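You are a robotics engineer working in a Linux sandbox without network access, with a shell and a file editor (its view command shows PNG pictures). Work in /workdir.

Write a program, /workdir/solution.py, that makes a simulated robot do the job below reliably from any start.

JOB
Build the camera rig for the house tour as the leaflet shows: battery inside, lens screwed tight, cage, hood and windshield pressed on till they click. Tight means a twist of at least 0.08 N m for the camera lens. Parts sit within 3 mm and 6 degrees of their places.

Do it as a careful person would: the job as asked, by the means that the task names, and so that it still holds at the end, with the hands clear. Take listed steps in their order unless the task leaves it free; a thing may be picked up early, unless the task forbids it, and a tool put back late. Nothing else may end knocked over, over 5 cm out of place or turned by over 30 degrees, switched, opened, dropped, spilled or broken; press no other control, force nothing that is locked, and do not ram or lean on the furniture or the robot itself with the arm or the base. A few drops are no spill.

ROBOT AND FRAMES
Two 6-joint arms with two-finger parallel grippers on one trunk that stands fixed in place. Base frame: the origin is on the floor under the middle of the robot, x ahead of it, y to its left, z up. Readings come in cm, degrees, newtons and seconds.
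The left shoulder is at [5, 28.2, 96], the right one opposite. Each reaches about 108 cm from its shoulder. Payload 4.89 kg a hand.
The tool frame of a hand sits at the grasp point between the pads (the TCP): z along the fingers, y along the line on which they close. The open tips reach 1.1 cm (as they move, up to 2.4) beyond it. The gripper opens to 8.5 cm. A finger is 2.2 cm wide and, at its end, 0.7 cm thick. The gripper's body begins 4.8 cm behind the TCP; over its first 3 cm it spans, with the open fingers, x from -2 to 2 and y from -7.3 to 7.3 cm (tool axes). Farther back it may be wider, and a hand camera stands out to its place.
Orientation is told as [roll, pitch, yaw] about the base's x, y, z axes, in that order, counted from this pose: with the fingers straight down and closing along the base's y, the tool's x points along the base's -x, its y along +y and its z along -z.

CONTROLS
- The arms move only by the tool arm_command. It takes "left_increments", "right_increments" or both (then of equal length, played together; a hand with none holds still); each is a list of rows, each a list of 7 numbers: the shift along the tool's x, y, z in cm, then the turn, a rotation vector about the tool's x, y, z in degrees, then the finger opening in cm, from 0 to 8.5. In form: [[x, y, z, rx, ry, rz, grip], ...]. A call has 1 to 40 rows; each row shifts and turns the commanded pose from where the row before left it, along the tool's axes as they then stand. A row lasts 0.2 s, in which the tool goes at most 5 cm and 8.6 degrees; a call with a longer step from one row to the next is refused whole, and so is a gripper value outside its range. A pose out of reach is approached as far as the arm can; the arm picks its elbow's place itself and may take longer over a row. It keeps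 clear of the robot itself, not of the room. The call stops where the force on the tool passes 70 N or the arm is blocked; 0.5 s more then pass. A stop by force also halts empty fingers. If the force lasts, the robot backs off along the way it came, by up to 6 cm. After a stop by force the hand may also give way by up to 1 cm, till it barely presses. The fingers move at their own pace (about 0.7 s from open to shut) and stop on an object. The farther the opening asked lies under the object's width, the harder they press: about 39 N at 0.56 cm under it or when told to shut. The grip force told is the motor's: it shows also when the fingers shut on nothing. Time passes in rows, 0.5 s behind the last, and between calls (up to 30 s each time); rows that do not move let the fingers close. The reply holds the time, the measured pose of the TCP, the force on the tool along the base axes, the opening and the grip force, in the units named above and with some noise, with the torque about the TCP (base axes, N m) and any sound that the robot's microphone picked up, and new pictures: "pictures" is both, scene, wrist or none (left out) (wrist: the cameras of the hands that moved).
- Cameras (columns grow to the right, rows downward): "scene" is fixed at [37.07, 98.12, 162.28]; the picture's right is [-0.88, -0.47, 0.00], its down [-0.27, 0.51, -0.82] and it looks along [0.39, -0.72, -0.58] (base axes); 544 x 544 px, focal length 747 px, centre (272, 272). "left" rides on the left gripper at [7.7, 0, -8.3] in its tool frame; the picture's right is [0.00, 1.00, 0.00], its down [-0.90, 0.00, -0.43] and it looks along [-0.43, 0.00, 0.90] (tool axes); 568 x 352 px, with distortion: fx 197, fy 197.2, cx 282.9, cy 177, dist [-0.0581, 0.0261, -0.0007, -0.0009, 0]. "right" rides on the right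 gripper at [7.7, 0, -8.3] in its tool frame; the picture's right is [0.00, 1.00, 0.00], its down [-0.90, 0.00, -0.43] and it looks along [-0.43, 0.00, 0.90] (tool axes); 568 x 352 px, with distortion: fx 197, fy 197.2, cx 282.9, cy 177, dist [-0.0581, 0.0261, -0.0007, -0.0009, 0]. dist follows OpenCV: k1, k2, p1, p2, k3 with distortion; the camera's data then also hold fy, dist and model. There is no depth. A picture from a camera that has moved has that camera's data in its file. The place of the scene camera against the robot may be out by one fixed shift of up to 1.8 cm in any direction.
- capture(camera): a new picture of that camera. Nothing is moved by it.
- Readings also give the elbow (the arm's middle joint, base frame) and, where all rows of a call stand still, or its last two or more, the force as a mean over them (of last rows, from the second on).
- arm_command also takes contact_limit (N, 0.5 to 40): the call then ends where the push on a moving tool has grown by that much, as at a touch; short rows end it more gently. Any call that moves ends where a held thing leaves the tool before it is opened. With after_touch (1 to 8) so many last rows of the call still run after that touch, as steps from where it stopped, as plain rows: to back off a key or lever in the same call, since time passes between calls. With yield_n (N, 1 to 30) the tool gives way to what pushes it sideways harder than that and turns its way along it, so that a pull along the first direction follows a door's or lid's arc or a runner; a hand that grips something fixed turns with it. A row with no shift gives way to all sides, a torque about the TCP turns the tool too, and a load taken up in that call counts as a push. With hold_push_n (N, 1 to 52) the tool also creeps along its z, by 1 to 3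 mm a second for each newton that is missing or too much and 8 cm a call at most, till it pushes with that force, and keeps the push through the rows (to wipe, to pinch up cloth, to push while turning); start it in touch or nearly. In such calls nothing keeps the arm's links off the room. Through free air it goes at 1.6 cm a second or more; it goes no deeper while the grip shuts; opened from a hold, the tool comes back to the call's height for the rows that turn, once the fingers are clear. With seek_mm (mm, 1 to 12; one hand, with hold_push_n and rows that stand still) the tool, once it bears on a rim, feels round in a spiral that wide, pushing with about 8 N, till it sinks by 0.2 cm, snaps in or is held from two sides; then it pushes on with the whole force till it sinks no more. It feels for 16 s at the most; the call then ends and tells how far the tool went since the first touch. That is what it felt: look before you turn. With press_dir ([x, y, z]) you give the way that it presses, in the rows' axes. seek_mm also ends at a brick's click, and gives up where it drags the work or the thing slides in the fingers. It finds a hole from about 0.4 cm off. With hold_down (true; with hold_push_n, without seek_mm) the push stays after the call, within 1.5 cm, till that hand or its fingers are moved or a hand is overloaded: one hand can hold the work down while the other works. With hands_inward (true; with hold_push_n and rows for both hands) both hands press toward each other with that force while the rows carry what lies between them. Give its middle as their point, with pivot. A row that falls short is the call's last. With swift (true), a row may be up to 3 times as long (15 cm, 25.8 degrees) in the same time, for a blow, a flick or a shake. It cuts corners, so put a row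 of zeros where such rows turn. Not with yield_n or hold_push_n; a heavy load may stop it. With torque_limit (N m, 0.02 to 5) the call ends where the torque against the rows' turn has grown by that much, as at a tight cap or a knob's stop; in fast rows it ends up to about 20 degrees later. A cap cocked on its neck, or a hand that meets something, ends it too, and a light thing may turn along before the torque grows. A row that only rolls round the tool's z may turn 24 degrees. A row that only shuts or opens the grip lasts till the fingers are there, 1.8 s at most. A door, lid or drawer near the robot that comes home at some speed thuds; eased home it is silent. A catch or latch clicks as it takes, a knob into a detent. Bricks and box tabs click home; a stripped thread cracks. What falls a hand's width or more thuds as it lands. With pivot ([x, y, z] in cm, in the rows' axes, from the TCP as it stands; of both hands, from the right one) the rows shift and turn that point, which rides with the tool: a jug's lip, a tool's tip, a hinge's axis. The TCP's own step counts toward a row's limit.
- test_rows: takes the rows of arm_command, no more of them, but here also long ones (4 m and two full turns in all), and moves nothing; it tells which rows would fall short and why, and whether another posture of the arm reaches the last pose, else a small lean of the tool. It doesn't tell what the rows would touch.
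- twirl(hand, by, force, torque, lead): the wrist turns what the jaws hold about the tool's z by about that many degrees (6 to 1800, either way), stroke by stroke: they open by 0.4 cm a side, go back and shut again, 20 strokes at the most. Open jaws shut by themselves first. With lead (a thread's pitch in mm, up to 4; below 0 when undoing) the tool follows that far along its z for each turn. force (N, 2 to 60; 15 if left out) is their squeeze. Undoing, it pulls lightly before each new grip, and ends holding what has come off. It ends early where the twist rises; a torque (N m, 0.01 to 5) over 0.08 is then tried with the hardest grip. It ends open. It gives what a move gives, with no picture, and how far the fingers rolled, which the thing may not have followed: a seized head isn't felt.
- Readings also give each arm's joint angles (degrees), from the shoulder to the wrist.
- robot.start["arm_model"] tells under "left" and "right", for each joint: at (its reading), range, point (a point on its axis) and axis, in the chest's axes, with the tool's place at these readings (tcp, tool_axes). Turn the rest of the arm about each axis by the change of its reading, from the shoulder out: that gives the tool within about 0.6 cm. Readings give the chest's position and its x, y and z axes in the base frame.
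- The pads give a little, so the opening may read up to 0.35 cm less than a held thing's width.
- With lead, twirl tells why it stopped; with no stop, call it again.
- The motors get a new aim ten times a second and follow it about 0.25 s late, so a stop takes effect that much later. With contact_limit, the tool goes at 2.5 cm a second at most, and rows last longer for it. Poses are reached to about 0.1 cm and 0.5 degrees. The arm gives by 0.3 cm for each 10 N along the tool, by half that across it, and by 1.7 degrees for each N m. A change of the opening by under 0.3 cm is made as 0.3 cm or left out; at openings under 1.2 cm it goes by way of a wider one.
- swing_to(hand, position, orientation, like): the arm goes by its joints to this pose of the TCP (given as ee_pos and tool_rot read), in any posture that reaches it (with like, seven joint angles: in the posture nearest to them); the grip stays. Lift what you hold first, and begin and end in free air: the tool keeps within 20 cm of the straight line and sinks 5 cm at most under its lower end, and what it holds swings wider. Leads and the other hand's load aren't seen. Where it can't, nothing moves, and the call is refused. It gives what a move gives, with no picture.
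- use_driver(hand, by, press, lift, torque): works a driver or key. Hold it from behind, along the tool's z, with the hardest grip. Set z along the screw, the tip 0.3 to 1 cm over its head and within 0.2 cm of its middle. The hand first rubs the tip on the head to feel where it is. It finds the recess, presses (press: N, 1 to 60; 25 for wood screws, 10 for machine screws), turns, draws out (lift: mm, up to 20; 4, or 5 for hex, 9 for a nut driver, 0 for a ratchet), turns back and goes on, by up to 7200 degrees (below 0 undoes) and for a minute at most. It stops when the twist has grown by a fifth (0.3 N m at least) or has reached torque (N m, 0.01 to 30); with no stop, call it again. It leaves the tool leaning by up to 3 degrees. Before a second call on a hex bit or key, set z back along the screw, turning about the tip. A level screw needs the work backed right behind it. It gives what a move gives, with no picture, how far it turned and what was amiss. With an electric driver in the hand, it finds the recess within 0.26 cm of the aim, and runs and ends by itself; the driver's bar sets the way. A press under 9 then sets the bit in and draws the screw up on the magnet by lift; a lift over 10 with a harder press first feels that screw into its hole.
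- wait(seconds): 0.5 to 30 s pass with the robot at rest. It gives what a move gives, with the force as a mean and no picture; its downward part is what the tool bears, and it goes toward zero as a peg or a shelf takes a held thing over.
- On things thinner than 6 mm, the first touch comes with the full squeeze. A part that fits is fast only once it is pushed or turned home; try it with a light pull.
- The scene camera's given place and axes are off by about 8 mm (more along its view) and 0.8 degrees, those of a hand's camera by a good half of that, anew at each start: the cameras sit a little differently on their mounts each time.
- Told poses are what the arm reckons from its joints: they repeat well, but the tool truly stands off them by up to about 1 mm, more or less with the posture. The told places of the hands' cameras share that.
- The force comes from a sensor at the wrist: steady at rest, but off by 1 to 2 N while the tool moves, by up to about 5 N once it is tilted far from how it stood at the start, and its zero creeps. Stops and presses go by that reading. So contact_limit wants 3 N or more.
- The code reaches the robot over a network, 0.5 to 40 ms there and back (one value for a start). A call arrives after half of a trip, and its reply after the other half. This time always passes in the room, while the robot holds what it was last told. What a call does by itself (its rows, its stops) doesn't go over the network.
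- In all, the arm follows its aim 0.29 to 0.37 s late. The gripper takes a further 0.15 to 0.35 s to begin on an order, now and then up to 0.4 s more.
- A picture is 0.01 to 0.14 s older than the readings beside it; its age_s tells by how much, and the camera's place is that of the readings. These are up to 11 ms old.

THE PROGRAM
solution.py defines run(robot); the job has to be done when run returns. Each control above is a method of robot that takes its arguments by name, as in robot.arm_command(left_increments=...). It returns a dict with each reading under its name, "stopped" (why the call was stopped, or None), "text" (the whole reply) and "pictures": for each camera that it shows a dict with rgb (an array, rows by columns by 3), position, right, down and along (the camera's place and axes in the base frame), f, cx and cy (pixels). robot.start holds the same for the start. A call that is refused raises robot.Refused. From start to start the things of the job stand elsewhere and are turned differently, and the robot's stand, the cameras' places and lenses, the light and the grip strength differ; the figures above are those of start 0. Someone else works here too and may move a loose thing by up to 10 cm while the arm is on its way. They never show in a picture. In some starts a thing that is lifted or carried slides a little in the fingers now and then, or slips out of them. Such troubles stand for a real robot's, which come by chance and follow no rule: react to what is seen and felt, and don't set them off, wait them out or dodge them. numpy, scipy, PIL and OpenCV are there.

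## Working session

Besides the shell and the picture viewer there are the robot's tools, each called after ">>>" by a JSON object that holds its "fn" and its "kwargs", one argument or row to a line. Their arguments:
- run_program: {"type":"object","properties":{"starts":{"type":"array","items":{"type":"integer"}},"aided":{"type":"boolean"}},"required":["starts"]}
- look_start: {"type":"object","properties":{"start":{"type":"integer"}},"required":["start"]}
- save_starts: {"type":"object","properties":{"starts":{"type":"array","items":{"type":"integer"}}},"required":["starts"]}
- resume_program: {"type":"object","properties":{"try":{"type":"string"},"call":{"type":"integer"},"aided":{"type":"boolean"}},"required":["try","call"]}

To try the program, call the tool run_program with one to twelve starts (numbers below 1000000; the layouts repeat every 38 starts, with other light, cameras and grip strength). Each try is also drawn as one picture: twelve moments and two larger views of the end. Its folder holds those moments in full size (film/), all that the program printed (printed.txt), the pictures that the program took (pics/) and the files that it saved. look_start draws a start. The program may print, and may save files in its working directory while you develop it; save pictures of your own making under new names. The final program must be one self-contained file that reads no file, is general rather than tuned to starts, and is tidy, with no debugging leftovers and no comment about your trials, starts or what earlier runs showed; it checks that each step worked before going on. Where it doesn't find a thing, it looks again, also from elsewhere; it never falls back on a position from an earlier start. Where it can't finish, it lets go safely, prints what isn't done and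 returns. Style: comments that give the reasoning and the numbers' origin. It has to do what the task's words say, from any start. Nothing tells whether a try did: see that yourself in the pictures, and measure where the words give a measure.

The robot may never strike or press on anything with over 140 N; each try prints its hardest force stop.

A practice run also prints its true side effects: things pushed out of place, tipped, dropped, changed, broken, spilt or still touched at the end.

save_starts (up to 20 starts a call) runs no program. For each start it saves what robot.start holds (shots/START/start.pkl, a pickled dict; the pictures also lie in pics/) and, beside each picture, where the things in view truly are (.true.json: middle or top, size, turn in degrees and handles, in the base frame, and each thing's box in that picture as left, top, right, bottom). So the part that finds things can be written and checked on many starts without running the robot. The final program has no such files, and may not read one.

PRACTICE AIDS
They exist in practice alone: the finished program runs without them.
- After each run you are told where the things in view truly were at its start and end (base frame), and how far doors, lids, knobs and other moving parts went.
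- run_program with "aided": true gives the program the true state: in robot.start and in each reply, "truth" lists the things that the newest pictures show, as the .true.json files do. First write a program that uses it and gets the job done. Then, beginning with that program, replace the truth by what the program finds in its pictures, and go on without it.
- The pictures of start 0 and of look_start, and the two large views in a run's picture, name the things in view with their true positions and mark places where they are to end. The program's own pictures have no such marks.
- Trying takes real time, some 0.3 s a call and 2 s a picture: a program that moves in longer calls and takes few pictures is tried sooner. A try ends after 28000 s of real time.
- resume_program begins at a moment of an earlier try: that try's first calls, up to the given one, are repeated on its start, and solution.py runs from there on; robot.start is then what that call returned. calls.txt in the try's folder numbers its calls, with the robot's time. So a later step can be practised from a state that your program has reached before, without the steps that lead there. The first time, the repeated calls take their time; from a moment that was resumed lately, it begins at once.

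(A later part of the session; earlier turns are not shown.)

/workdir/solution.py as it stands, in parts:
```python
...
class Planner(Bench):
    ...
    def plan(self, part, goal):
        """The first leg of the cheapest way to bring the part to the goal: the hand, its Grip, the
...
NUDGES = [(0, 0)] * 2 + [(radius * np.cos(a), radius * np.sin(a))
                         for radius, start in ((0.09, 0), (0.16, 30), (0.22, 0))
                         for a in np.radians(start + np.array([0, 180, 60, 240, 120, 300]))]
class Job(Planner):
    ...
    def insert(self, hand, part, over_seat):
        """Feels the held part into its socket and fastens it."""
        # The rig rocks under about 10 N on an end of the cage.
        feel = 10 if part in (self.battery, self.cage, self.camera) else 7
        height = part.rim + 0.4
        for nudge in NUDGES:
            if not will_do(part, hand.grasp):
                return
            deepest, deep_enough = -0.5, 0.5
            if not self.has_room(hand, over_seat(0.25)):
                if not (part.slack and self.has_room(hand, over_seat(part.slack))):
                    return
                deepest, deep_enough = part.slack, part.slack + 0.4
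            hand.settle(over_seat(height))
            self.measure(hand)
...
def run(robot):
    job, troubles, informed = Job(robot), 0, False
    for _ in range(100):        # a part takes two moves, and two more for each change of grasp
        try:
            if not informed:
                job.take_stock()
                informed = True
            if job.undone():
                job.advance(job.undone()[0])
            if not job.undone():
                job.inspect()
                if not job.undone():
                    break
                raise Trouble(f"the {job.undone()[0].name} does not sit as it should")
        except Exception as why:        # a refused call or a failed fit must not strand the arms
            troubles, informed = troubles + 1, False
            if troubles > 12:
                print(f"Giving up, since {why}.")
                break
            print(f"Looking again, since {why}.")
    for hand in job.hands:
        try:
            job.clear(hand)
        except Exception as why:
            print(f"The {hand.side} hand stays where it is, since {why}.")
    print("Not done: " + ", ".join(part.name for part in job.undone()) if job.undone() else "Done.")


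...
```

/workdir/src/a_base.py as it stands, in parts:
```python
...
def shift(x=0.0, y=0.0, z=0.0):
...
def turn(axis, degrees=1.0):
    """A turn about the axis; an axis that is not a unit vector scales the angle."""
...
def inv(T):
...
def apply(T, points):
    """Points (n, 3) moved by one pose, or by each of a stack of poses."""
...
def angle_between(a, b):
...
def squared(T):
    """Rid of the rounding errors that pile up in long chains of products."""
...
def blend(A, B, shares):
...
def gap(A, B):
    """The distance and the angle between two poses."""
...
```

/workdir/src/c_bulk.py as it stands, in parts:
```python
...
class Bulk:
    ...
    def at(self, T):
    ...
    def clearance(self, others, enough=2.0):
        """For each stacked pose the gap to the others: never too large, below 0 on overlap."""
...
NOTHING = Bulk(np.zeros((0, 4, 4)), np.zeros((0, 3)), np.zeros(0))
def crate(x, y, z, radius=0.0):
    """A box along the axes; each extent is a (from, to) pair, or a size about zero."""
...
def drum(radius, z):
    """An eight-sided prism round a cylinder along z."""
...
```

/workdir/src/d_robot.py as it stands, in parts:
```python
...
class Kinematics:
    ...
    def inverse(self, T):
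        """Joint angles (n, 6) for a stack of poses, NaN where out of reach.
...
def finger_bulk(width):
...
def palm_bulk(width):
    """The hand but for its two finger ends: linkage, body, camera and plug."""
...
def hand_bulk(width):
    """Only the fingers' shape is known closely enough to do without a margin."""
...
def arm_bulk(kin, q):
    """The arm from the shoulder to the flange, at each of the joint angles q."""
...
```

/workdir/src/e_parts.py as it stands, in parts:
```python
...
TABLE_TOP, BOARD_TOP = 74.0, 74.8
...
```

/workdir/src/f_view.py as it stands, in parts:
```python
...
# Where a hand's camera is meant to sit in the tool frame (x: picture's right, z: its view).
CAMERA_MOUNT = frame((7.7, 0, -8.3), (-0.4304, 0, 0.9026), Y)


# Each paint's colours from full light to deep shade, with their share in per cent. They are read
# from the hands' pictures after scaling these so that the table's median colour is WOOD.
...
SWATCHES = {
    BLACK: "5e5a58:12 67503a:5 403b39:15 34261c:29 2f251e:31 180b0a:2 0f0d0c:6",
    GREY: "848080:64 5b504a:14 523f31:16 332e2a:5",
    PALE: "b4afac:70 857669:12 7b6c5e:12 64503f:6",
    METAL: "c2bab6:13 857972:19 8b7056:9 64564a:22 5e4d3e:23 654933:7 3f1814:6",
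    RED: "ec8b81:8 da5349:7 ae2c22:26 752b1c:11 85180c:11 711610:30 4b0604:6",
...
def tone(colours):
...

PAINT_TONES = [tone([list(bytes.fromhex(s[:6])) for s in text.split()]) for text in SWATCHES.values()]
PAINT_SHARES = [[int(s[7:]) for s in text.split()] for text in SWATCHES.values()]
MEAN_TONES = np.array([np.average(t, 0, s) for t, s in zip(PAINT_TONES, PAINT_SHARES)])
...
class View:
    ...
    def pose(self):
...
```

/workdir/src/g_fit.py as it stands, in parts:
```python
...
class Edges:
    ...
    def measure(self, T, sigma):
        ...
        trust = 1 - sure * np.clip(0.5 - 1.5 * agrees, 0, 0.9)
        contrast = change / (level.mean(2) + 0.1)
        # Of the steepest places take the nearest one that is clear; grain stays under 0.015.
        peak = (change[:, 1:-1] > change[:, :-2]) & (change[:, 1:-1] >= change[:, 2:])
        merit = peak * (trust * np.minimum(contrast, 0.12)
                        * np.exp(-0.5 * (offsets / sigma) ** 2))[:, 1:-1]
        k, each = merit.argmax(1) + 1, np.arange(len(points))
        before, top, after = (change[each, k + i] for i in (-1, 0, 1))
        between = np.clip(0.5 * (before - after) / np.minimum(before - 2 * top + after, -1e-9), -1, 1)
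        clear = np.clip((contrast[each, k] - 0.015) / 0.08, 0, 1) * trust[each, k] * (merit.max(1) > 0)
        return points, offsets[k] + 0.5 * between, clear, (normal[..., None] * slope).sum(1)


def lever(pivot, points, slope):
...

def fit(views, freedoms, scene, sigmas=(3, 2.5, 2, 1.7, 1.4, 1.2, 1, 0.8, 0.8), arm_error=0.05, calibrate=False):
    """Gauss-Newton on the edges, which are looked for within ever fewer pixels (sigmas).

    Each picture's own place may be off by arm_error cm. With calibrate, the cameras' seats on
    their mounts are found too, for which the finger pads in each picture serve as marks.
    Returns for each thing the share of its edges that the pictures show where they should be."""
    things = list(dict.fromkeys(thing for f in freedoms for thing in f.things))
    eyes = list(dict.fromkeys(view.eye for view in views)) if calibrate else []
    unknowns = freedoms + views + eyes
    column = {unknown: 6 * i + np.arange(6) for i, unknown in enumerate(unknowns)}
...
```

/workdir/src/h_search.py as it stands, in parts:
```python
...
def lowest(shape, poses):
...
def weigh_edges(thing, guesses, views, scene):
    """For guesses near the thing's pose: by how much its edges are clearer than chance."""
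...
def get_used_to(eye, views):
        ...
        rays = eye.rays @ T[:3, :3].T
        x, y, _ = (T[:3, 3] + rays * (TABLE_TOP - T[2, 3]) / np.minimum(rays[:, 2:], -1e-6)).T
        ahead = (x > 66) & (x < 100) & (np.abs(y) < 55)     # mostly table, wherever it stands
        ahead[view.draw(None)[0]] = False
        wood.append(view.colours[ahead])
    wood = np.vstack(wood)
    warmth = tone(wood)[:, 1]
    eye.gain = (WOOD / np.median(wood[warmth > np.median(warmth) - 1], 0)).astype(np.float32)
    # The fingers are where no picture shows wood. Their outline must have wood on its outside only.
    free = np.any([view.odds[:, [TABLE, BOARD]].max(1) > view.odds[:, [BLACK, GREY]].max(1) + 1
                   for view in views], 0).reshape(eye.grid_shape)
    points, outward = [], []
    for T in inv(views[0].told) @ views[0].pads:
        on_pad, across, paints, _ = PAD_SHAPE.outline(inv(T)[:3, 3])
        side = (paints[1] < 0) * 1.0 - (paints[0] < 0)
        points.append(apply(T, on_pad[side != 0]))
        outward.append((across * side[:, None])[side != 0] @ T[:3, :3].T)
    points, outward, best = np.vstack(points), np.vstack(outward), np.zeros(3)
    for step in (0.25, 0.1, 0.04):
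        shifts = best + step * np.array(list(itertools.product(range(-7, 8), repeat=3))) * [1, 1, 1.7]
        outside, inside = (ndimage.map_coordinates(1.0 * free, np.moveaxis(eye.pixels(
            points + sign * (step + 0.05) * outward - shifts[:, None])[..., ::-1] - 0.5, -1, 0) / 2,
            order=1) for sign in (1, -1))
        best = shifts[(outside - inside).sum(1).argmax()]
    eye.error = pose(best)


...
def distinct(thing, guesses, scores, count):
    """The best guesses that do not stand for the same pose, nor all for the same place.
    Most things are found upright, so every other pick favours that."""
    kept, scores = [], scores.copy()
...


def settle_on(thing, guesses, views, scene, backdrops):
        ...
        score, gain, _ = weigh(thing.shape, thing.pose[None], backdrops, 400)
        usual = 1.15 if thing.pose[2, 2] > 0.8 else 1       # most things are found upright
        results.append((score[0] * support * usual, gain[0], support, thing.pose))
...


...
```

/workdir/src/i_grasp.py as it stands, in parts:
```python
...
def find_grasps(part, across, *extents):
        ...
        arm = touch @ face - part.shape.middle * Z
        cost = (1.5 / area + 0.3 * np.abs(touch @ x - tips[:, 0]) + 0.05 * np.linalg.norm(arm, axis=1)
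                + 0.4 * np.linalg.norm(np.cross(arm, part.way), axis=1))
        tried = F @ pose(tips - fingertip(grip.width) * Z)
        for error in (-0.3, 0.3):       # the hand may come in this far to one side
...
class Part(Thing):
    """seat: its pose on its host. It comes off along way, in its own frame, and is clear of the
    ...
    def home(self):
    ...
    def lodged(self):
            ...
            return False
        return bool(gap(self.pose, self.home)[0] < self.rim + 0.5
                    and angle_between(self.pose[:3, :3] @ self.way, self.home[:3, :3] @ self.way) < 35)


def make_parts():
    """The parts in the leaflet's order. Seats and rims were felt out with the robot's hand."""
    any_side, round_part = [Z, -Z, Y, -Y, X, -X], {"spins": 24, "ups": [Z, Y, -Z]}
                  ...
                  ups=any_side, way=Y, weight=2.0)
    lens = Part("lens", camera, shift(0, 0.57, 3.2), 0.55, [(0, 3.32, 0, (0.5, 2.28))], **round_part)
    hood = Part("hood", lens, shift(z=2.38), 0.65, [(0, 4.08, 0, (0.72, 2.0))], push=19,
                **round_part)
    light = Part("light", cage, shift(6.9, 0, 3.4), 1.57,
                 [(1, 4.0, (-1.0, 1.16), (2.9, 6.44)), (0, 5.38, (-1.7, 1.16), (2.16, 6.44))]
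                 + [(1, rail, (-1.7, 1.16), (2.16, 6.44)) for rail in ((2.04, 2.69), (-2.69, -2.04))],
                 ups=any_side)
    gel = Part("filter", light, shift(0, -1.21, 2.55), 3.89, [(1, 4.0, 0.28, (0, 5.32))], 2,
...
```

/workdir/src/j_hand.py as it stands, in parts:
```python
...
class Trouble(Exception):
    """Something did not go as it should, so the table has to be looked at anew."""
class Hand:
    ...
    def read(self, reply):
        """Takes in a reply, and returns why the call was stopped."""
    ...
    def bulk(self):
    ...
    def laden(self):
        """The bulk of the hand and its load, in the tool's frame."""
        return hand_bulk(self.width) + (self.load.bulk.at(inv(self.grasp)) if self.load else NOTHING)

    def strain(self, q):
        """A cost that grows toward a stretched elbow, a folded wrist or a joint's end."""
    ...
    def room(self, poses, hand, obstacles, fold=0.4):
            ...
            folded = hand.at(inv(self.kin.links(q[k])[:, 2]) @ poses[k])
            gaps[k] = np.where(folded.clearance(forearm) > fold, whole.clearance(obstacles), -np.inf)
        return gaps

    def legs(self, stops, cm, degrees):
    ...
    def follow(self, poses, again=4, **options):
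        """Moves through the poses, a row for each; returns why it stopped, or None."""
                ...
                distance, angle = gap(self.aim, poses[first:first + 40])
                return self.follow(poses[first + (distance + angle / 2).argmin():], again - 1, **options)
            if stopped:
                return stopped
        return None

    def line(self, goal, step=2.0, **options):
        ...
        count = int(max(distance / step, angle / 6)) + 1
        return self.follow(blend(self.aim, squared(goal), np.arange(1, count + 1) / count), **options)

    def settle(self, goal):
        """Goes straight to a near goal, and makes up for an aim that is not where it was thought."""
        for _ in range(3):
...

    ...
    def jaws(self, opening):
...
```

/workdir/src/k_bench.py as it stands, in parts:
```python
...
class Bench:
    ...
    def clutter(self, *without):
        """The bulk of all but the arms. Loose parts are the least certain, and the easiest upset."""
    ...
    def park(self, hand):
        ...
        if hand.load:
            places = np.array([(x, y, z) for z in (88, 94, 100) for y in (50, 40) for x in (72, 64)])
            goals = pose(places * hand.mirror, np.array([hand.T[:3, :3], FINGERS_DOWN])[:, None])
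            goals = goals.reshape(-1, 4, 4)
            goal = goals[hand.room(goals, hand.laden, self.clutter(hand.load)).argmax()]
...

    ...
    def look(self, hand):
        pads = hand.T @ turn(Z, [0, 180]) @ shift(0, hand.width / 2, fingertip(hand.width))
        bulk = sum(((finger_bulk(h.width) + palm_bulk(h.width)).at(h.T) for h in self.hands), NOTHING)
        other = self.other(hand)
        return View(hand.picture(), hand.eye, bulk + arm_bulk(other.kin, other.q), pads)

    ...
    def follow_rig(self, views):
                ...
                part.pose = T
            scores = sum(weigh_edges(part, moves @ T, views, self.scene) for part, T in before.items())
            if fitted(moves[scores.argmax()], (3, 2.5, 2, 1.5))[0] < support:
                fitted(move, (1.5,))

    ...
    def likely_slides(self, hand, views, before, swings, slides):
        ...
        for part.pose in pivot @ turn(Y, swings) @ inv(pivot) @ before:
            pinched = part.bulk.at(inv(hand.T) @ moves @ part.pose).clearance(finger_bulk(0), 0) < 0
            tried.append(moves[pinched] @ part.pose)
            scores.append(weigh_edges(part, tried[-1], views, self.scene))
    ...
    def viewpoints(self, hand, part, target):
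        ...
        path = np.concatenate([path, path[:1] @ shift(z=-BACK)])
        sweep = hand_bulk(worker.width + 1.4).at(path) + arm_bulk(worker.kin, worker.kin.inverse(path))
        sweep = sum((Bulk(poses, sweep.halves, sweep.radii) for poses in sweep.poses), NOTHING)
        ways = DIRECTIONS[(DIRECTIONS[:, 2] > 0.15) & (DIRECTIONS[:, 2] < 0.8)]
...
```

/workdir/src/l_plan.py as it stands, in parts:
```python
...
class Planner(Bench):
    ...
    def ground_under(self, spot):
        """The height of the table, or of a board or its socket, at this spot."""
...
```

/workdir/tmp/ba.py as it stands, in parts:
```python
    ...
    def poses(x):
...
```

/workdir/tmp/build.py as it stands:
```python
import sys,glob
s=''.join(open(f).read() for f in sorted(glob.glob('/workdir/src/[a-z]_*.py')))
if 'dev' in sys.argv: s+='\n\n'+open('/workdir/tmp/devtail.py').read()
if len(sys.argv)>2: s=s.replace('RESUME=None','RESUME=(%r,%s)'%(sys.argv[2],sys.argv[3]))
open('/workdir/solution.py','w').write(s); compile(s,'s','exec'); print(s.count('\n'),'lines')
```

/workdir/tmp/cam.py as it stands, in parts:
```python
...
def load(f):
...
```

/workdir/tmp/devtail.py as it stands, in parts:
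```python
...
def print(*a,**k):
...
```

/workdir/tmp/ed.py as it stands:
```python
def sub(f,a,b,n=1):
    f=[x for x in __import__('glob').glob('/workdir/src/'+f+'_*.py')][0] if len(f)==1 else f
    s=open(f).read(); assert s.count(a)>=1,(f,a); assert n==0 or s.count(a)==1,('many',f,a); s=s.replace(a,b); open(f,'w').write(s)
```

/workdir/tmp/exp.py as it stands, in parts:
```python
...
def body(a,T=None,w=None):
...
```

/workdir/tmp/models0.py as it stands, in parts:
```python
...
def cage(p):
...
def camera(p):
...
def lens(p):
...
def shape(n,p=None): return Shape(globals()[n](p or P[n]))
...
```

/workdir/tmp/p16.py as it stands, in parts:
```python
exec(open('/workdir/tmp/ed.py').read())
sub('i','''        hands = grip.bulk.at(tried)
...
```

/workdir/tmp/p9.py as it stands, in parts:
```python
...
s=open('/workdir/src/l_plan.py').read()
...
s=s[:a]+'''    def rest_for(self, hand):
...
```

```bash
cd /workdir; rm -rf /tmp/src_bak3; cp -r src /tmp/src_bak3; cat > tmp/tidy1.py <<'EOF'
exec(open('/workdir/tmp/ed.py').read())
sub('f','''PAINT_TONES = [tone([list(bytes.fromhex(s[:6])) for s in text.split()]) for text in SWATCHES.values()]''',
'''PAINT_TONES = [tone([list(bytes.fromhex(s[:6])) for s in text.split()])
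               for text in SWATCHES.values()]''')
sub('f','''(-0.4304, 0, 0.9026), Y)


# Each''','''(-0.4304, 0, 0.9026), Y)

# Each''')
sub('g','''        between = np.clip(0.5 * (before - after) / np.minimum(before - 2 * top + after, -1e-9), -1, 1)
        clear = np.clip((contrast[each, k] - 0.015) / 0.08, 0, 1) * trust[each, k] * (merit.max(1) > 0)
''','''        between = np.clip(0.5 * (before - after) / np.minimum(before - 2 * top + after, -1e-9),
                          -1, 1)
        clear = (np.clip((contrast[each, k] - 0.015) / 0.08, 0, 1) * trust[each, k]
                 * (merit.max(1) > 0))
''')
sub('g','''0.8, 0.8), arm_error=0.05, calibrate=False):''','''0.8, 0.8), arm_error=0.05,
        calibrate=False):''')
sub('h','''        shifts = best + step * np.array(list(itertools.product(range(-7, 8), repeat=3))) * [1, 1, 1.7]
''','''        shifts = best + (step * np.array(list(itertools.product(range(-7, 8), repeat=3)))
                         * [1, 1, 1.7])
''')
sub('h','''    # The fingers are where no picture shows wood. Their outline must have wood on its outside only.''',
'''    # The fingers are where no picture shows wood, so their outline has wood on its outside only.''')
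sub('h','''    Most things are found upright, so every other pick favours that."""''','''    Things are laid out upright, so every other pick favours that."""''')
sub('h','''# most things are found upright''','''# things are laid out upright''')
sub('i','''        cost = (1.5 / area + 0.3 * np.abs(touch @ x - tips[:, 0]) + 0.05 * np.linalg.norm(arm, axis=1)
''','''        cost = (1.5 / area + 0.3 * np.abs(touch @ x - tips[:, 0])
                + 0.05 * np.linalg.norm(arm, axis=1)
''')
sub('i','''        return bool(gap(self.pose, self.home)[0] < self.rim + 0.5
                    and angle_between(self.pose[:3, :3] @ self.way, self.home[:3, :3] @ self.way) < 35)
''','''        return bool(gap(self.pose, self.home)[0] < self.rim + 0.5 and angle_between(
            self.pose[:3, :3] @ self.way, self.home[:3, :3] @ self.way) < 35)
''')
sub('i','''Seats and rims were felt out with the robot's hand."""''','''Seats and rims are the heights that the hand feels."""''')
sub('i','''    lens = Part("lens", camera, shift(0, 0.57, 3.2), 0.55, [(0, 3.32, 0, (0.5, 2.28))], **round_part)
''','''    lens = Part("lens", camera, shift(0, 0.57, 3.2), 0.55, [(0, 3.32, 0, (0.5, 2.28))],
                **round_part)
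''')
sub('i','''                 + [(1, rail, (-1.7, 1.16), (2.16, 6.44)) for rail in ((2.04, 2.69), (-2.69, -2.04))],
                 ups=any_side)''','''                 + [(1, rail, (-1.7, 1.16), (2.16, 6.44))
                    for rail in ((2.04, 2.69), (-2.69, -2.04))], ups=any_side)''')
sub('j','''        return hand_bulk(self.width) + (self.load.bulk.at(inv(self.grasp)) if self.load else NOTHING)
''','''        return hand_bulk(self.width) + (self.load.bulk.at(inv(self.grasp)) if self.load
                                        else NOTHING)
''')
sub('j','''            gaps[k] = np.where(folded.clearance(forearm) > fold, whole.clearance(obstacles), -np.inf)
''','''            gaps[k] = np.where(folded.clearance(forearm) > fold,
                               whole.clearance(obstacles), -np.inf)
''')
sub('j','''                return self.follow(poses[first + (distance + angle / 2).argmin():], again - 1, **options)
''','''                return self.follow(poses[first + (distance + angle / 2).argmin():], again - 1,
                                   **options)
''')
sub('j','''        return self.follow(blend(self.aim, squared(goal), np.arange(1, count + 1) / count), **options)
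''','''        return self.follow(blend(self.aim, squared(goal), np.arange(1, count + 1) / count),
                           **options)
''')
sub('j','''"""Goes straight to a near goal, and makes up for an aim that is not where it was thought."""''','''"""Goes straight to a near goal, and makes up for an aim that was misjudged."""''')
sub('k','''            places = np.array([(x, y, z) for z in (88, 94, 100) for y in (50, 40) for x in (72, 64)])
''','''            places = np.array([(x, y, z)
                               for z in (88, 94, 100) for y in (50, 40) for x in (72, 64)])
''')
sub('k','''        bulk = sum(((finger_bulk(h.width) + palm_bulk(h.width)).at(h.T) for h in self.hands), NOTHING)
''','''        bulk = sum(((finger_bulk(h.width) + palm_bulk(h.width)).at(h.T) for h in self.hands),
                   NOTHING)
''')
sub('k','''            scores = sum(weigh_edges(part, moves @ T, views, self.scene) for part, T in before.items())
''','''            scores = sum(weigh_edges(part, moves @ T, views, self.scene)
                         for part, T in before.items())
''')
sub('k','''            pinched = part.bulk.at(inv(hand.T) @ moves @ part.pose).clearance(finger_bulk(0), 0) < 0
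''','''            pinched = part.bulk.at(inv(hand.T) @ moves @ part.pose).clearance(finger_bulk(0), 0) < 0
''')
sub('k','''        sweep = hand_bulk(worker.width + 1.4).at(path) + arm_bulk(worker.kin, worker.kin.inverse(path))
''','''        sweep = (hand_bulk(worker.width + 1.4).at(path)
                 + arm_bulk(worker.kin, worker.kin.inverse(path)))
''')
EOF
python tmp/tidy1.py; awk 'length>100 {print FILENAME": "FNR": "$0}' src/*.py
```

```text
src/k_bench.py: 107:         """The bulk of all but the arms. Loose parts are the least certain, and the easiest upset."""
src/k_bench.py: 387:         """The poses, 2.5 mm or more apart, to which the held part seems most likely to have slid."""
src/l_plan.py: 27:         level hand that screws the lens on hangs low; not over the parts that are picked up later."""
src/l_plan.py: 28:         xs, ys, yaws = np.meshgrid(self.edge + np.arange(9, 24), np.arange(-14, 17.0), np.arange(-105, -59, 15))
src/l_plan.py: 33:         later = sum((part.bulk.at(part.pose) for part in self.parts[5:] if part.pose is not None), NOTHING)
src/l_plan.py: 36:         screwing = poses @ self.cage.seat @ self.camera.seat @ self.lens.seat @ shift(z=3) @ turn(X, 180)
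src/l_plan.py: 57:         """Yields spot by spot, the near and roomy first, the poses that the part could be set in."""
src/l_plan.py: 58:         xs, ys, zs = np.meshgrid(np.arange(62, 90, 1.5), np.arange(-50, 51, 1.5), (TABLE_TOP, BOARD_TOP))
src/l_plan.py: 62:         for thing, margin in ((self.table, radius + 3), *((board, radius) for board in self.boards)):
src/l_plan.py: 67:         places = places[drum(radius, (0.3, 12)).at(pose(places)).clearance(self.clutter(part)) > 0.1]
src/l_plan.py: 83:         """For each wanted grasp: the cost of gripping or letting go while the part is at T (infinite
src/l_plan.py: 184:             cost = (poses[:, 2, 2] + hand.strain(hand.kin.inverse(poses)) + angle / 2000 + distance / 100
src/l_plan.py: 195:         """The hand, its pose on the ground behind the part, and its stroke; None if there is none."""
src/l_plan.py: 205:         round_it = crate(0, 0, (0.5, 2)).at(pose(places[:, None] + (part.shape.radius + 1) * circle))
src/m_job.py: 32:         if grip.flush and angle_between(goal[:3, 2], -Z) < 5:       # lying flat, but for the fit's error
src/m_job.py: 85:         part.pose = shift(z=self.ground_under(apply(T, part.shape.middle)) - lowest(part.shape, T)) @ T
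src/m_job.py: 100:             raise Trouble(f"the {part.name} and the {part.host.name} are not seen as they should be")
src/m_job.py: 183:             hand.jaws(max(opening, hand.width + 0.34))      # a smaller step goes by way of a wide one
src/m_job.py: 203:         """Turns the lens till it is tight, once a light pull has shown that its thread has caught."""
```

```bash
cd /workdir; cat > tmp/tidy2.py <<'EOF'
exec(open('/workdir/tmp/ed.py').read())
sub('k','''"""The bulk of all but the arms. Loose parts are the least certain, and the easiest upset."""''','''"""The bulk of all but the arms. Loose parts are the least certain, and easily upset."""''')
sub('k','''"""The poses, 2.5 mm or more apart, to which the held part seems most likely to have slid."""''','''"""The poses, 2.5 mm or more apart, to which the held part has most likely slid."""''')
sub('l','''level hand that screws the lens on hangs low; not over the parts that are picked up later."""''','''level hand that screws the lens on hangs low; not over parts that are picked up later."""''')
sub('l','''np.arange(-14, 17.0), np.arange(-105, -59, 15))''','''np.arange(-14, 17.0),
                                   np.arange(-105, -59, 15))''')
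sub('l','''if part.pose is not None), NOTHING)''','''if part.pose is not None),
                    NOTHING)''')
sub('l','''screwing = poses @ self.cage.seat @ self.camera.seat @ self.lens.seat @ shift(z=3) @ turn(X, 180)''','''screwing = (poses @ self.cage.seat @ self.camera.seat @ self.lens.seat
                    @ shift(z=3) @ turn(X, 180))''')
sub('l','''"""Yields spot by spot, the near and roomy first, the poses that the part could be set in."""''','''"""Yields spot by spot, the near and roomy first, the poses that the part can be set in."""''')
sub('l','''np.arange(-50, 51, 1.5), (TABLE_TOP, BOARD_TOP))''','''np.arange(-50, 51, 1.5),
                                 (TABLE_TOP, BOARD_TOP))''')
sub('l','''for thing, margin in ((self.table, radius + 3), *((board, radius) for board in self.boards)):''','''for thing, margin in ((self.table, radius + 3),
                              *((board, radius) for board in self.boards)):''')
sub('l','''places = places[drum(radius, (0.3, 12)).at(pose(places)).clearance(self.clutter(part)) > 0.1]''','''places = places[
            drum(radius, (0.3, 12)).at(pose(places)).clearance(self.clutter(part)) > 0.1]''')
sub('l','''"""For each wanted grasp: the cost of gripping or letting go while the part is at T (infinite
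        where it cannot be done), and which of the part's equal poses there is best for it."""''','''"""For each wanted grasp: the cost of gripping or letting go while the part is at T
        (infinite where it cannot be done), and which of its equal poses there is best for it."""''')
sub('l','''hand.strain(hand.kin.inverse(poses)) + angle / 2000 + distance / 100
                    + np.abs(poses[:, :3, 0] @ stroke) / 3)''','''hand.strain(hand.kin.inverse(poses))
                    + angle / 2000 + distance / 100
                    + np.abs(poses[:, :3, 0] @ stroke) / 3)''')
sub('l','''"""The hand, its pose on the ground behind the part, and its stroke; None if there is none."""''','''"""The hand, its pose on the ground behind the part, and its stroke; or None."""''')
sub('l','''round_it = crate(0, 0, (0.5, 2)).at(pose(places[:, None] + (part.shape.radius + 1) * circle))''','''round_it = crate(0, 0, (0.5, 2)).at(
            pose(places[:, None] + (part.shape.radius + 1) * circle))''')
sub('m','''< 5:       # lying flat, but for the fit's error''','''< 5:       # flat, but for the fit's error''')
sub('m','''part.pose = shift(z=self.ground_under(apply(T, part.shape.middle)) - lowest(part.shape, T)) @ T''','''part.pose = shift(z=self.ground_under(apply(T, part.shape.middle))
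                          - lowest(part.shape, T)) @ T''')
sub('m','''raise Trouble(f"the {part.name} and the {part.host.name} are not seen as they should be")''','''raise Trouble(f"the {part.name} and the {part.host.name} are not seen clearly")''')
sub('m','''            hand.jaws(max(opening, hand.width + 0.34))      # a smaller step goes by way of a wide one''','''            hand.jaws(max(opening, hand.width + 0.34))      # under 0.3 cm the jaws would open wide''')
sub('m','''"""Turns the lens till it is tight, once a light pull has shown that its thread has caught."""''','''"""Turns the lens till it is tight, once a light pull shows that its thread has caught."""''')
EOF
python tmp/tidy2.py; awk 'length>100 {print FILENAME": "FNR": "$0}' src/*.py
python - <<'EOF'
import ast,glob,difflib
def norm(d):
    s=''.join(open(f).read() for f in sorted(glob.glob(d+'/[a-z]_*.py')))
    t=ast.parse(s)
    for n in ast.walk(t):
        if isinstance(n,(ast.FunctionDef,ast.ClassDef)) and ast.get_docstring(n) is not None:
            n.body[0].value.value='doc'
    return ast.unparse(t).splitlines()
print('\n'.join(difflib.unified_diff(norm('/tmp/src_bak3'),norm('/workdir/src'),lineterm='',n=0)))
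EOF
head -c 1500 src/a_base.py; cat tmp/devtail.py; python -m pyflakes --version
```

```text
--- 
+++ 
@@ -1861 +1861 @@
-            raise Trouble(f'the {part.name} and the {part.host.name} are not seen as they should be')
+            raise Trouble(f'the {part.name} and the {part.host.name} are not seen clearly')
import functools
import itertools
import re

import cv2
import numpy as np
from scipy import ndimage
from scipy.spatial import ConvexHull
from scipy.spatial.transform import Rotation

# ----------------------------------------------------------------------------------------------
# Poses: 4 x 4 matrices or stacks of them, lengths in cm, angles in degrees
# ----------------------------------------------------------------------------------------------

X, Y, Z = np.eye(3)
FINGERS_DOWN = np.diag([-1.0, 1.0, -1.0])       # the tool's axes at roll = pitch = yaw = 0


def unit(v):
    v = np.asarray(v, float)
    return v / np.maximum(np.linalg.norm(v, axis=-1, keepdims=True), 1e-12)


def pose(place=(0, 0, 0), axes=np.eye(3)):
    """One pose, or a stack of them where places or axes are stacked."""
    T = np.zeros(np.broadcast_shapes(np.shape(place)[:-1], np.shape(axes)[:-2]) + (4, 4))
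    T[..., :3, :3], T[..., :3, 3], T[..., 3, 3] = axes, place, 1
    return T


def shift(x=0.0, y=0.0, z=0.0):
    return pose((x, y, z))


def turn(axis, degrees=1.0):
    """A turn about the axis; an axis that is not a unit vector scales the angle."""
    vector = np.asarray(axis, float) * np.asarray(degrees, float)[..., None]
    axes = Rotation.from_rotvec(vector.reshape(-1, 3), degrees=True).as_matrix()
    return pose(axes=axes.reshape(*vector.shape, 3))


def inv(T):
    axes = np.swapaxes(T[..., :3, :3], -1, -2)
    return pose(-(axes @ T[..., :3, 3:])[..., 0], axes)


def apply(T, points)PROFILE=0
RESUME=None
import pickle, time, copy, traceback, sys
np.set_printoptions(precision=2,suppress=True,linewidth=200)
_LOG=open('log.txt','w') if not globals().get('REPLAY') else sys.stdout
_N=[0]; _T0=time.time()
def log(*a): print(_N[0],*a,file=_LOG,flush=True)
class Rec:
    def __init__(s,robot):
        s.r=robot; s.start=robot.start; s.Refused=robot.Refused; s.f=open('rec.pkl','wb'); pickle.dump(pickle.load(open('/workdir/runs/'+RESUME[0]+'/rec.pkl','rb')) if RESUME else robot.start,s.f)
    def __getattr__(s,name):
        def call(**k):
            r=getattr(s.r,name)(**k); _N[0]+=1
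            c=dict(r); c['pictures']={a:{x:y for x,y in b.items() if x!='rgb'} for a,b in (r.get('pictures') or {}).items()}
            pickle.dump((name,k,c),s.f); s.f.flush()
            ex=[l.split('): the force on the tool changed by as')[0][:150] for l in r['text'].split('\n') if l and not l.startswith(('left_','right_','chest','t:')) and 'joints allow' not in l and 'so far:' not in l] if name!='capture' else []
            if ex:
                h=k.get('hand') or ('left' if 'left_increments' in k else 'right')
                log('   >',name,h[0],{a:b for a,b in k.items() if 'incr' not in a},r[h+'_contact_force'],ex)
            return r
        return call
def v6(D): return np.r_[D[:3,3],turn_vector(D)]
def hook(cls,name,before=None,after=None):
    f=getattr(cls,name)
    def g(s,*a,**k):
        m=before(s,*a) if before else None
        r=f(s,*a,**k)
        if after: after(s,r,m,*a)
        return r
    setattr(cls,name,g)
_fit=fit; LAST={}
def fit(*a,**k):
    r=_fit(*a,**k); LAST.update({t.name:round(float(x),2) for t,x in r.items()}); return r
hook(Bench,'find',after=lambda s,r,m,t,v:log('find',t.name,'%.2f'%r,t.middle,t.pose[2,:3]))
hook(Bench,'first_survey',after=lambda s,r,m:log('eyes',*[v6(h.eye.error) for h in s.hands],'%.0fs'%(time.time()-_T0)))
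hook(Planner,'plan',after=lambda s,r,m,p,g:r and log('plan',p.name,r[0].side,'held' if r[0].load else 'w%.1f lean %.0f'%(r[1].width,angle_between(r[2][:3,2],-Z)),'final' if r[4] else ('rest',r[3][:3,3],r[3][2,:3]),'%.0fs'%(time.time()-_T0)))
hook(Bench,'confirm',lambda s,p,v:p.pose,lambda s,r,m,p,v:log(' confirm',v6(inv(m)@p.pose),LAST[p.name]))
hook(Planner,'plan_shove',after=lambda s,r,m,p:r and log('shove',p.name,r[0].side,r[1][:3,3],r[1][:3,2],r[2]))
hook(Job,'close_on',after=lambda s,r,m,h,p,*a:log(' closed',p.name,h.width))
hook(Bench,'measure_load',lambda s,h,*a:(h.load.pose,h.load.host and h.load.host.pose),lambda s,r,m,h,*a:log(' load',v6(inv(m[0])@h.load.pose),'%.2f'%r[h.load],*(['host',v6(inv(m[1])@h.load.host.pose),'%.2f'%r[h.load.host],'rel',v6(inv(h.load.home)@h.load.pose)] if h.load.host in r else [])))
def _line(s,goal,step=2.0,f=Hand.line,**k):
    r=f(s,goal,step,**k); p=s.load
    if p and p.host and p.host.on and step<0.15 and gap(p.pose,p.home)[0]<6: log('  at',v6(inv(p.home)@p.pose))
    return r
Hand.line=_line
def _seated(s,part,views,f=Bench.check_seat):
    global fit
    g=fit; got=[]
    def spy(*a,**k):
        r=g(*a,**k); got.append(v6(inv(part.home)@part.pose)); got.append('%.2f g%.1f'%(r[part],s.evidence(part,views)[0])); return r
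    fit=spy
    try: r=f(s,part,views)
    finally: fit=g
    log(' SEATED' if part.on else ' UNSEATED',part.name,*got); return r
Bench.check_seat=_seated
_ST=open('states.pkl','wb')
def state(s): return {t.name:(t.pose,getattr(t,'on',0),getattr(t,'fast',0)) for t in s.scene}|{h.side:(h.eye.error,h.eye.gain,h.load and h.load.name,h.grasp,h.opening,h.T,h.q,h.width) for h in s.hands}
def dump(s,tag): pickle.dump((_N[0],tag,state(s)),_ST); _ST.flush()
hook(Job,'advance',lambda s,p:dump(s,'advance'))
hook(Bench,'look',after=lambda s,r,m,h:dump(s,h.side))
if RESUME:
    def _loadall(f):
        out=[]; f=open(f,'rb')
        while True:
            try: out.append(pickle.load(f))
            except EOFError: return out
    _D='/workdir/runs/'+RESUME[0]
    def _init(s,robot,f=Bench.__init__):
        rec=_loadall(_D+'/rec.pkl'); now=robot.start; robot.start=rec[0]; f(s,robot)
        st=[x for x in _loadall(_D+'/states.pkl') if x[0]<=RESUME[1]][-1][2]
        named={t.name:t for t in [s.table,s.leaflet,*s.boards,*s.parts]}
        for k,t in named.items(): t.pose,t.on,t.fast=st.get(k,(None,0,0))
        for h in s.hands:
            h.eye.error,h.eye.gain,l,h.grasp,h.opening=st[h.side][:5]; h.load=None; h.read(now); h.aim=h.T
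            if l and not h.empty: h.load=named[l]; h.hold=h.opening; h.read(now)
            elif l: named[l].pose=None
        s.surveys=1; s.tripod.seat=s.tripod.pose
    Bench.__init__=_init
_print=print
def print(*a,**k):
    _print(*a,**k)
    if not k: log('!!',*a)
    if sys.exc_info()[0] not in (None,Trouble) and not k: _print('BUG',traceback.format_exc()[-1200:])
_run=run
def run(robot):
    import cProfile; pr=cProfile.Profile(time.process_time) if PROFILE else None
    try:
        if pr: pr.runcall(_run,Rec(robot)); pr.dump_stats('prof.out')
        else: _run(Rec(robot))
    except Exception: print(traceback.format_exc()[-1500:])
    import resource; print('calls',_N[0],'%.0fs cpu %.0fs %.0f MB'%(time.time()-_T0,time.process_time(),resource.getrusage(0).ru_maxrss/1e3))
python3.13: No module named pyflakes
```

```bash
cd /workdir; cat > tmp/tidy3.py <<'EOF'
exec(open('/workdir/tmp/ed.py').read())
sub('a','''import functools
''','''"""Builds the camera rig in the leaflet's order.

The hands' cameras survey the table, and a model of each thing is fitted to their pictures. The
tripod is set where both hands reach it. Then, part by part, one hand brings the part, changing its
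grasp on the table if need be, while the other one watches or holds the camera. A part counts as on
when it is seen on its seat; cage, hood and windshield must also have clicked, and the lens must
have taken its torque. Whatever goes amiss leads to a new survey and a new plan.
"""

import functools
''')
sub('m','''    for hand in job.hands:
        try:
            job.clear(hand)
        except Exception as why:
            print(f"The {hand.side} hand stays where it is, since {why}.")
''','''    for hand in job.hands * 3:      # setting a part down may take more than one go
        try:
            job.clear(hand)
        except Exception as why:
            print(f"The {hand.side} hand is not clear yet, since {why}.")
''')
EOF
python tmp/tidy3.py; awk 'length>100 {print FILENAME": "FNR": "$0}' src/*.py
python tmp/build.py dev
python - <<'EOF'
s=open('/workdir/solution.py').read()
s=s.replace('if troubles > 12:','if troubles > 0:').replace('''        height = part.rim + 0.4
        for nudge in NUDGES:''','''        height = part.rim + 0.4
        if part is self.camera: raise Trouble("forced fault")
        for nudge in NUDGES:''')
assert 'forced fault' in s
open('/workdir/solution.py','w').write(s)
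EOF
```

```text
2671 lines
```

>>> {"fn": "run_program", "kwargs": {
  "starts": [9],
  "aided": true
}}

```text
start 9: the program ran to its end; ended at 165 s after 65 calls; force stops 1, the hardest at 87 N; side effects: none; picture: runs/055_start9/film.png
truly, at the start (base frame, cm): tripod grip middle [81.3, -3.5, 79.0], turned 175.0 degrees; battery pack middle [80.1, 19.1, 77.9], turned 49.0 degrees; video camera middle [86.1, 24.0, 76.6], turned 106.0 degrees; video light middle [77.9, -22.5, 78.0], turned 33.0 degrees; light filter middle [71.1, -39.6, 77.4], turned -89.0 degrees; microphone middle [65.7, -28.5, 78.8], turned 114.0 degrees; camera cage middle [85.3, 39.0, 77.4], turned -107.0 degrees; camera lens middle [90.2, -44.2, 76.0], turned 178.0 degrees; lens hood middle [87.4, -21.0, 75.8], turned 7.0 degrees; foam windshield middle [94.7, -25.3, 76.9], turned 172.0 degrees; parts board middle [78.1, -31.9, 75.2], turned -89.0 degrees; parts board middle [81.5, 27.8, 75.0], turned -80.0 degrees
truly, at the end (base frame, cm): tripod grip middle [74.5, 4.1, 79.0], turned -87.0 degrees; battery pack middle [70.3, 39.9, 77.1], turned -49.0 degrees; video camera middle [86.1, 24.0, 76.6], turned 106.0 degrees; video light middle [77.9, -22.5, 78.0], turned 33.0 degrees; light filter middle [71.1, -39.6, 77.4], turned -89.0 degrees; microphone middle [65.7, -28.5, 78.8], turned 114.0 degrees; camera cage middle [85.3, 39.0, 77.4], turned -107.0 degrees; camera lens middle [90.2, -44.2, 76.0], turned 178.0 degrees; parts board middle [78.1, -31.9, 75.2], turned -89.0 degrees
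Giving up, since the right arm was stopped.
The left hand is not clear yet, since the battery has slipped out of the left hand.
Not done: battery, cage, camera, lens, hood, light, filter, microphone, windshield
calls 65 150s cpu 49s 326 MB
```

```bash
cd /workdir; cat runs/055_start9/log.txt | cut -c1-330; cat tmp/t60.py; python tmp/t60.py 055_start9 40 65 | cut -c1-260
```

```text
31 find leaflet 0.94 [109.28   0.05  87.3 ] [-0. -0.  1.]
31 find left board 0.88 [81.52 27.75 75.  ] [-0. -0.  1.]
31 find right board 0.78 [ 78.12 -31.99  75.2 ] [-0.  0.  1.]
31 find tripod 0.84 [81.38 -3.54 79.2 ] [-0. -0.  1.]
31 find cage 0.77 [85.29 39.   77.27] [-0.   -0.01  1.  ]
31 find camera 0.81 [86.07 23.97 76.6 ] [0.   0.01 1.  ]
31 find light 0.77 [ 77.92 -22.61  77.87] [-0.01 -0.    1.  ]
31 find windshield 0.76 [ 94.69 -25.35  76.63] [0.01 0.01 1.  ]
31 find battery 0.92 [80.07 19.01 77.84] [-0. -0.  1.]
31 find filter 0.71 [ 71.05 -39.62  77.31] [-0.01 -0.07  1.  ]
31 find microphone 0.79 [ 65.7  -28.53  78.75] [ 0. -0.  1.]
31 find lens 0.71 [ 90.16 -44.24  75.93] [-0.09  0.35  0.93]
31 find hood 0.60 [ 87.31 -21.11  75.69] [-0.02  0.    1.  ]
31 eyes [-0.1  -0.11 -0.26 -0.55  0.45 -0.13] [ 0.17  0.18 -0.45 -0.19 -0.27 -0.34] 81s
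31 plan tripod right w3.0 lean 0 final 85s
34  confirm [ 0.05  0.02 -0.01  0.01 -0.01  0.03] 0.78
38  closed tripod 3.0
39 plan tripod right held final 104s
41  load [-0.08 -0.   -0.11  0.   -0.    0.  ] 0.85
43    > arm_command r {'contact_limit': 3.5} [-0.5, -0.3, -2.4] ['stopped in row 10 (right hand']
46 plan battery left w1.8 lean 0 final 117s
50  confirm [ 0.01 -0.07 -0.    0.12  0.03 -0.89] 0.93
54  closed battery 1.81
55 plan battery left held final 128s
59    > arm_command r {} [-1.0, 3.0, 7.2] ['stopped in row 2 (right hand): the force on the tool passed its limit at 87 N (the readings are from after the stop); the commanded pose is now the me']
60 !! Giving up, since the right arm was stopped.
63    > arm_command l {} [-0.2, -0.1, 0.1] ['heard: thud', 'stopped in row 26 (left hand): the held thing left the tool; the commanded pose is now the measured one']
64 !! The left hand is not clear yet, since the battery has slipped out of the left hand.
65 !! Not done: battery, cage, camera, lens, hood, light, filter, microphone, windshield
65 !! calls 65 150s cpu 49s 326 MB
exec(open('/workdir/tmp/rp.py').read())
R=Run(sys.argv[1])
for n in range(int(sys.argv[2]),int(sys.argv[3])+1):
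    name,k,c=R.rec[n]
    if name=='arm_command':
        s='left' if 'left_increments' in k else 'right'
        print(n,s,len(k[s+'_increments']),k[s+'_increments'][-1][6],c[s+'_ee_pos'],c[s+'_tool_rot'],c[s+'_width'],c[s+'_gripper_force'],c[s+'_contact_force'],c['t'],(c['stopped'] or '')[:70])
40 right 21 0.0 [76.29, 0.03, 84.45] [0.1, -0.1, 89.9] 3.0 39.6 [0.0, 0.2, -3.9] 103.6 
42 right 2 0.0 [76.28, -0.02, 82.3] [0.1, -0.1, 89.9] 3.0 40.0 [-0.2, -0.1, -3.9] 105.6 
43 right 13 0.0 [76.25, -0.05, 81.52] [0.0, -0.1, 89.9] 3.0 39.7 [-0.5, -0.3, -2.4] 108.0 stopped in row 10 (right hand): the force on the tool changed by as mu
44 right 1 4.4 [76.25, -0.04, 81.52] [0.0, -0.1, 89.9] 4.44 0.0 [-0.2, -0.3, -0.1] 109.3 
45 right 7 4.4 [76.28, -0.07, 88.49] [-0.1, -0.1, 89.9] 4.44 0.0 [0.2, -0.1, -0.9] 112.8 
47 right 18 4.4 [52.07, -52.08, 103.93] [0.0, 0.0, 0.0] 4.44 0.1 [-0.1, 0.1, -0.4] 119.3 
48 left 1 3.2 [52.04, 52.07, 103.95] [-0.1, 0.1, -0.1] 3.18 0.2 [0.1, -0.2, 0.0] 121.0 
49 left 15 3.2 [79.93, 19.08, 89.12] [-0.2, 0.5, 49.1] 3.18 0.0 [-0.4, 0.0, 0.1] 124.7 
51 left 1 3.2 [80.09, 19.02, 87.65] [-0.2, 0.4, 48.3] 3.18 0.0 [-0.2, -0.1, -0.5] 125.8 
52 left 10 3.2 [80.02, 18.97, 82.73] [-0.2, 0.5, 48.2] 3.18 0.1 [0.0, -0.1, 0.0] 128.5 
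53 left 3 3.2 [80.03, 18.99, 82.12] [-0.2, 0.5, 48.2] 3.18 0.1 [0.2, 0.0, 0.4] 129.8 
54 left 1 0.0 [80.03, 18.98, 82.12] [-0.2, 0.5, 48.2] 1.81 39.8 [0.6, 0.0, 0.2] 131.3 
55 left 5 0.0 [80.04, 19.0, 85.15] [-0.2, 0.5, 48.2] 1.81 39.7 [0.0, -0.3, -0.9] 133.1 
56 left 15 0.0 [76.03, 0.01, 94.04] [0.0, 0.8, 89.5] 1.81 39.4 [0.1, 0.0, -0.5] 137.1 
57 right 1 8.5 [52.09, -52.03, 103.93] [0.0, 0.1, 0.0] 8.51 0.1 [-0.2, -0.4, -0.3] 138.5 
58 right 27 8.5 [71.12, 3.12, 83.95] [-43.6, 57.8, 111.2] 8.55 0.0 [15.3, -6.7, 46.8] 144.9 
59 right 2 8.5 [71.17, 3.2, 83.89] [-45.3, 56.7, 109.7] 8.51 0.2 [-1.0, 3.0, 7.2] 145.9 stopped in row 2 (right hand): the force on the tool passed its limit 
60 left 1 0.0 [76.04, -0.02, 94.07] [0.0, 0.8, 89.5] 1.81 39.5 [0.2, 0.1, -0.6] 146.8 
61 right 27 8.5 [52.99, -51.6, 106.27] [-2.0, 0.6, 0.9] 8.51 0.0 [0.1, 0.3, -0.7] 153.1 
62 right 2 8.5 [52.07, -51.97, 103.93] [0.0, 0.1, -0.2] 8.51 0.0 [0.0, -0.3, -0.3] 154.2 
63 left 31 0.0 [69.71, 43.14, 97.72] [-0.6, -0.2, -60.4] 0.0 32.0 [-0.2, -0.1, 0.1] 159.9 stopped in row 26 (left hand): the held thing left the tool; the comma
64 left 6 0.0 [69.7, 43.17, 102.68] [-0.6, -0.2, -60.3] 0.0 32.3 [0.2, 0.0, -0.4] 162.5 
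65 left 10 0.0 [52.01, 51.97, 103.94] [-0.1, -0.2, -0.1] 0.0 31.9 [0.0, 0.3, -0.3] 165.2 
```

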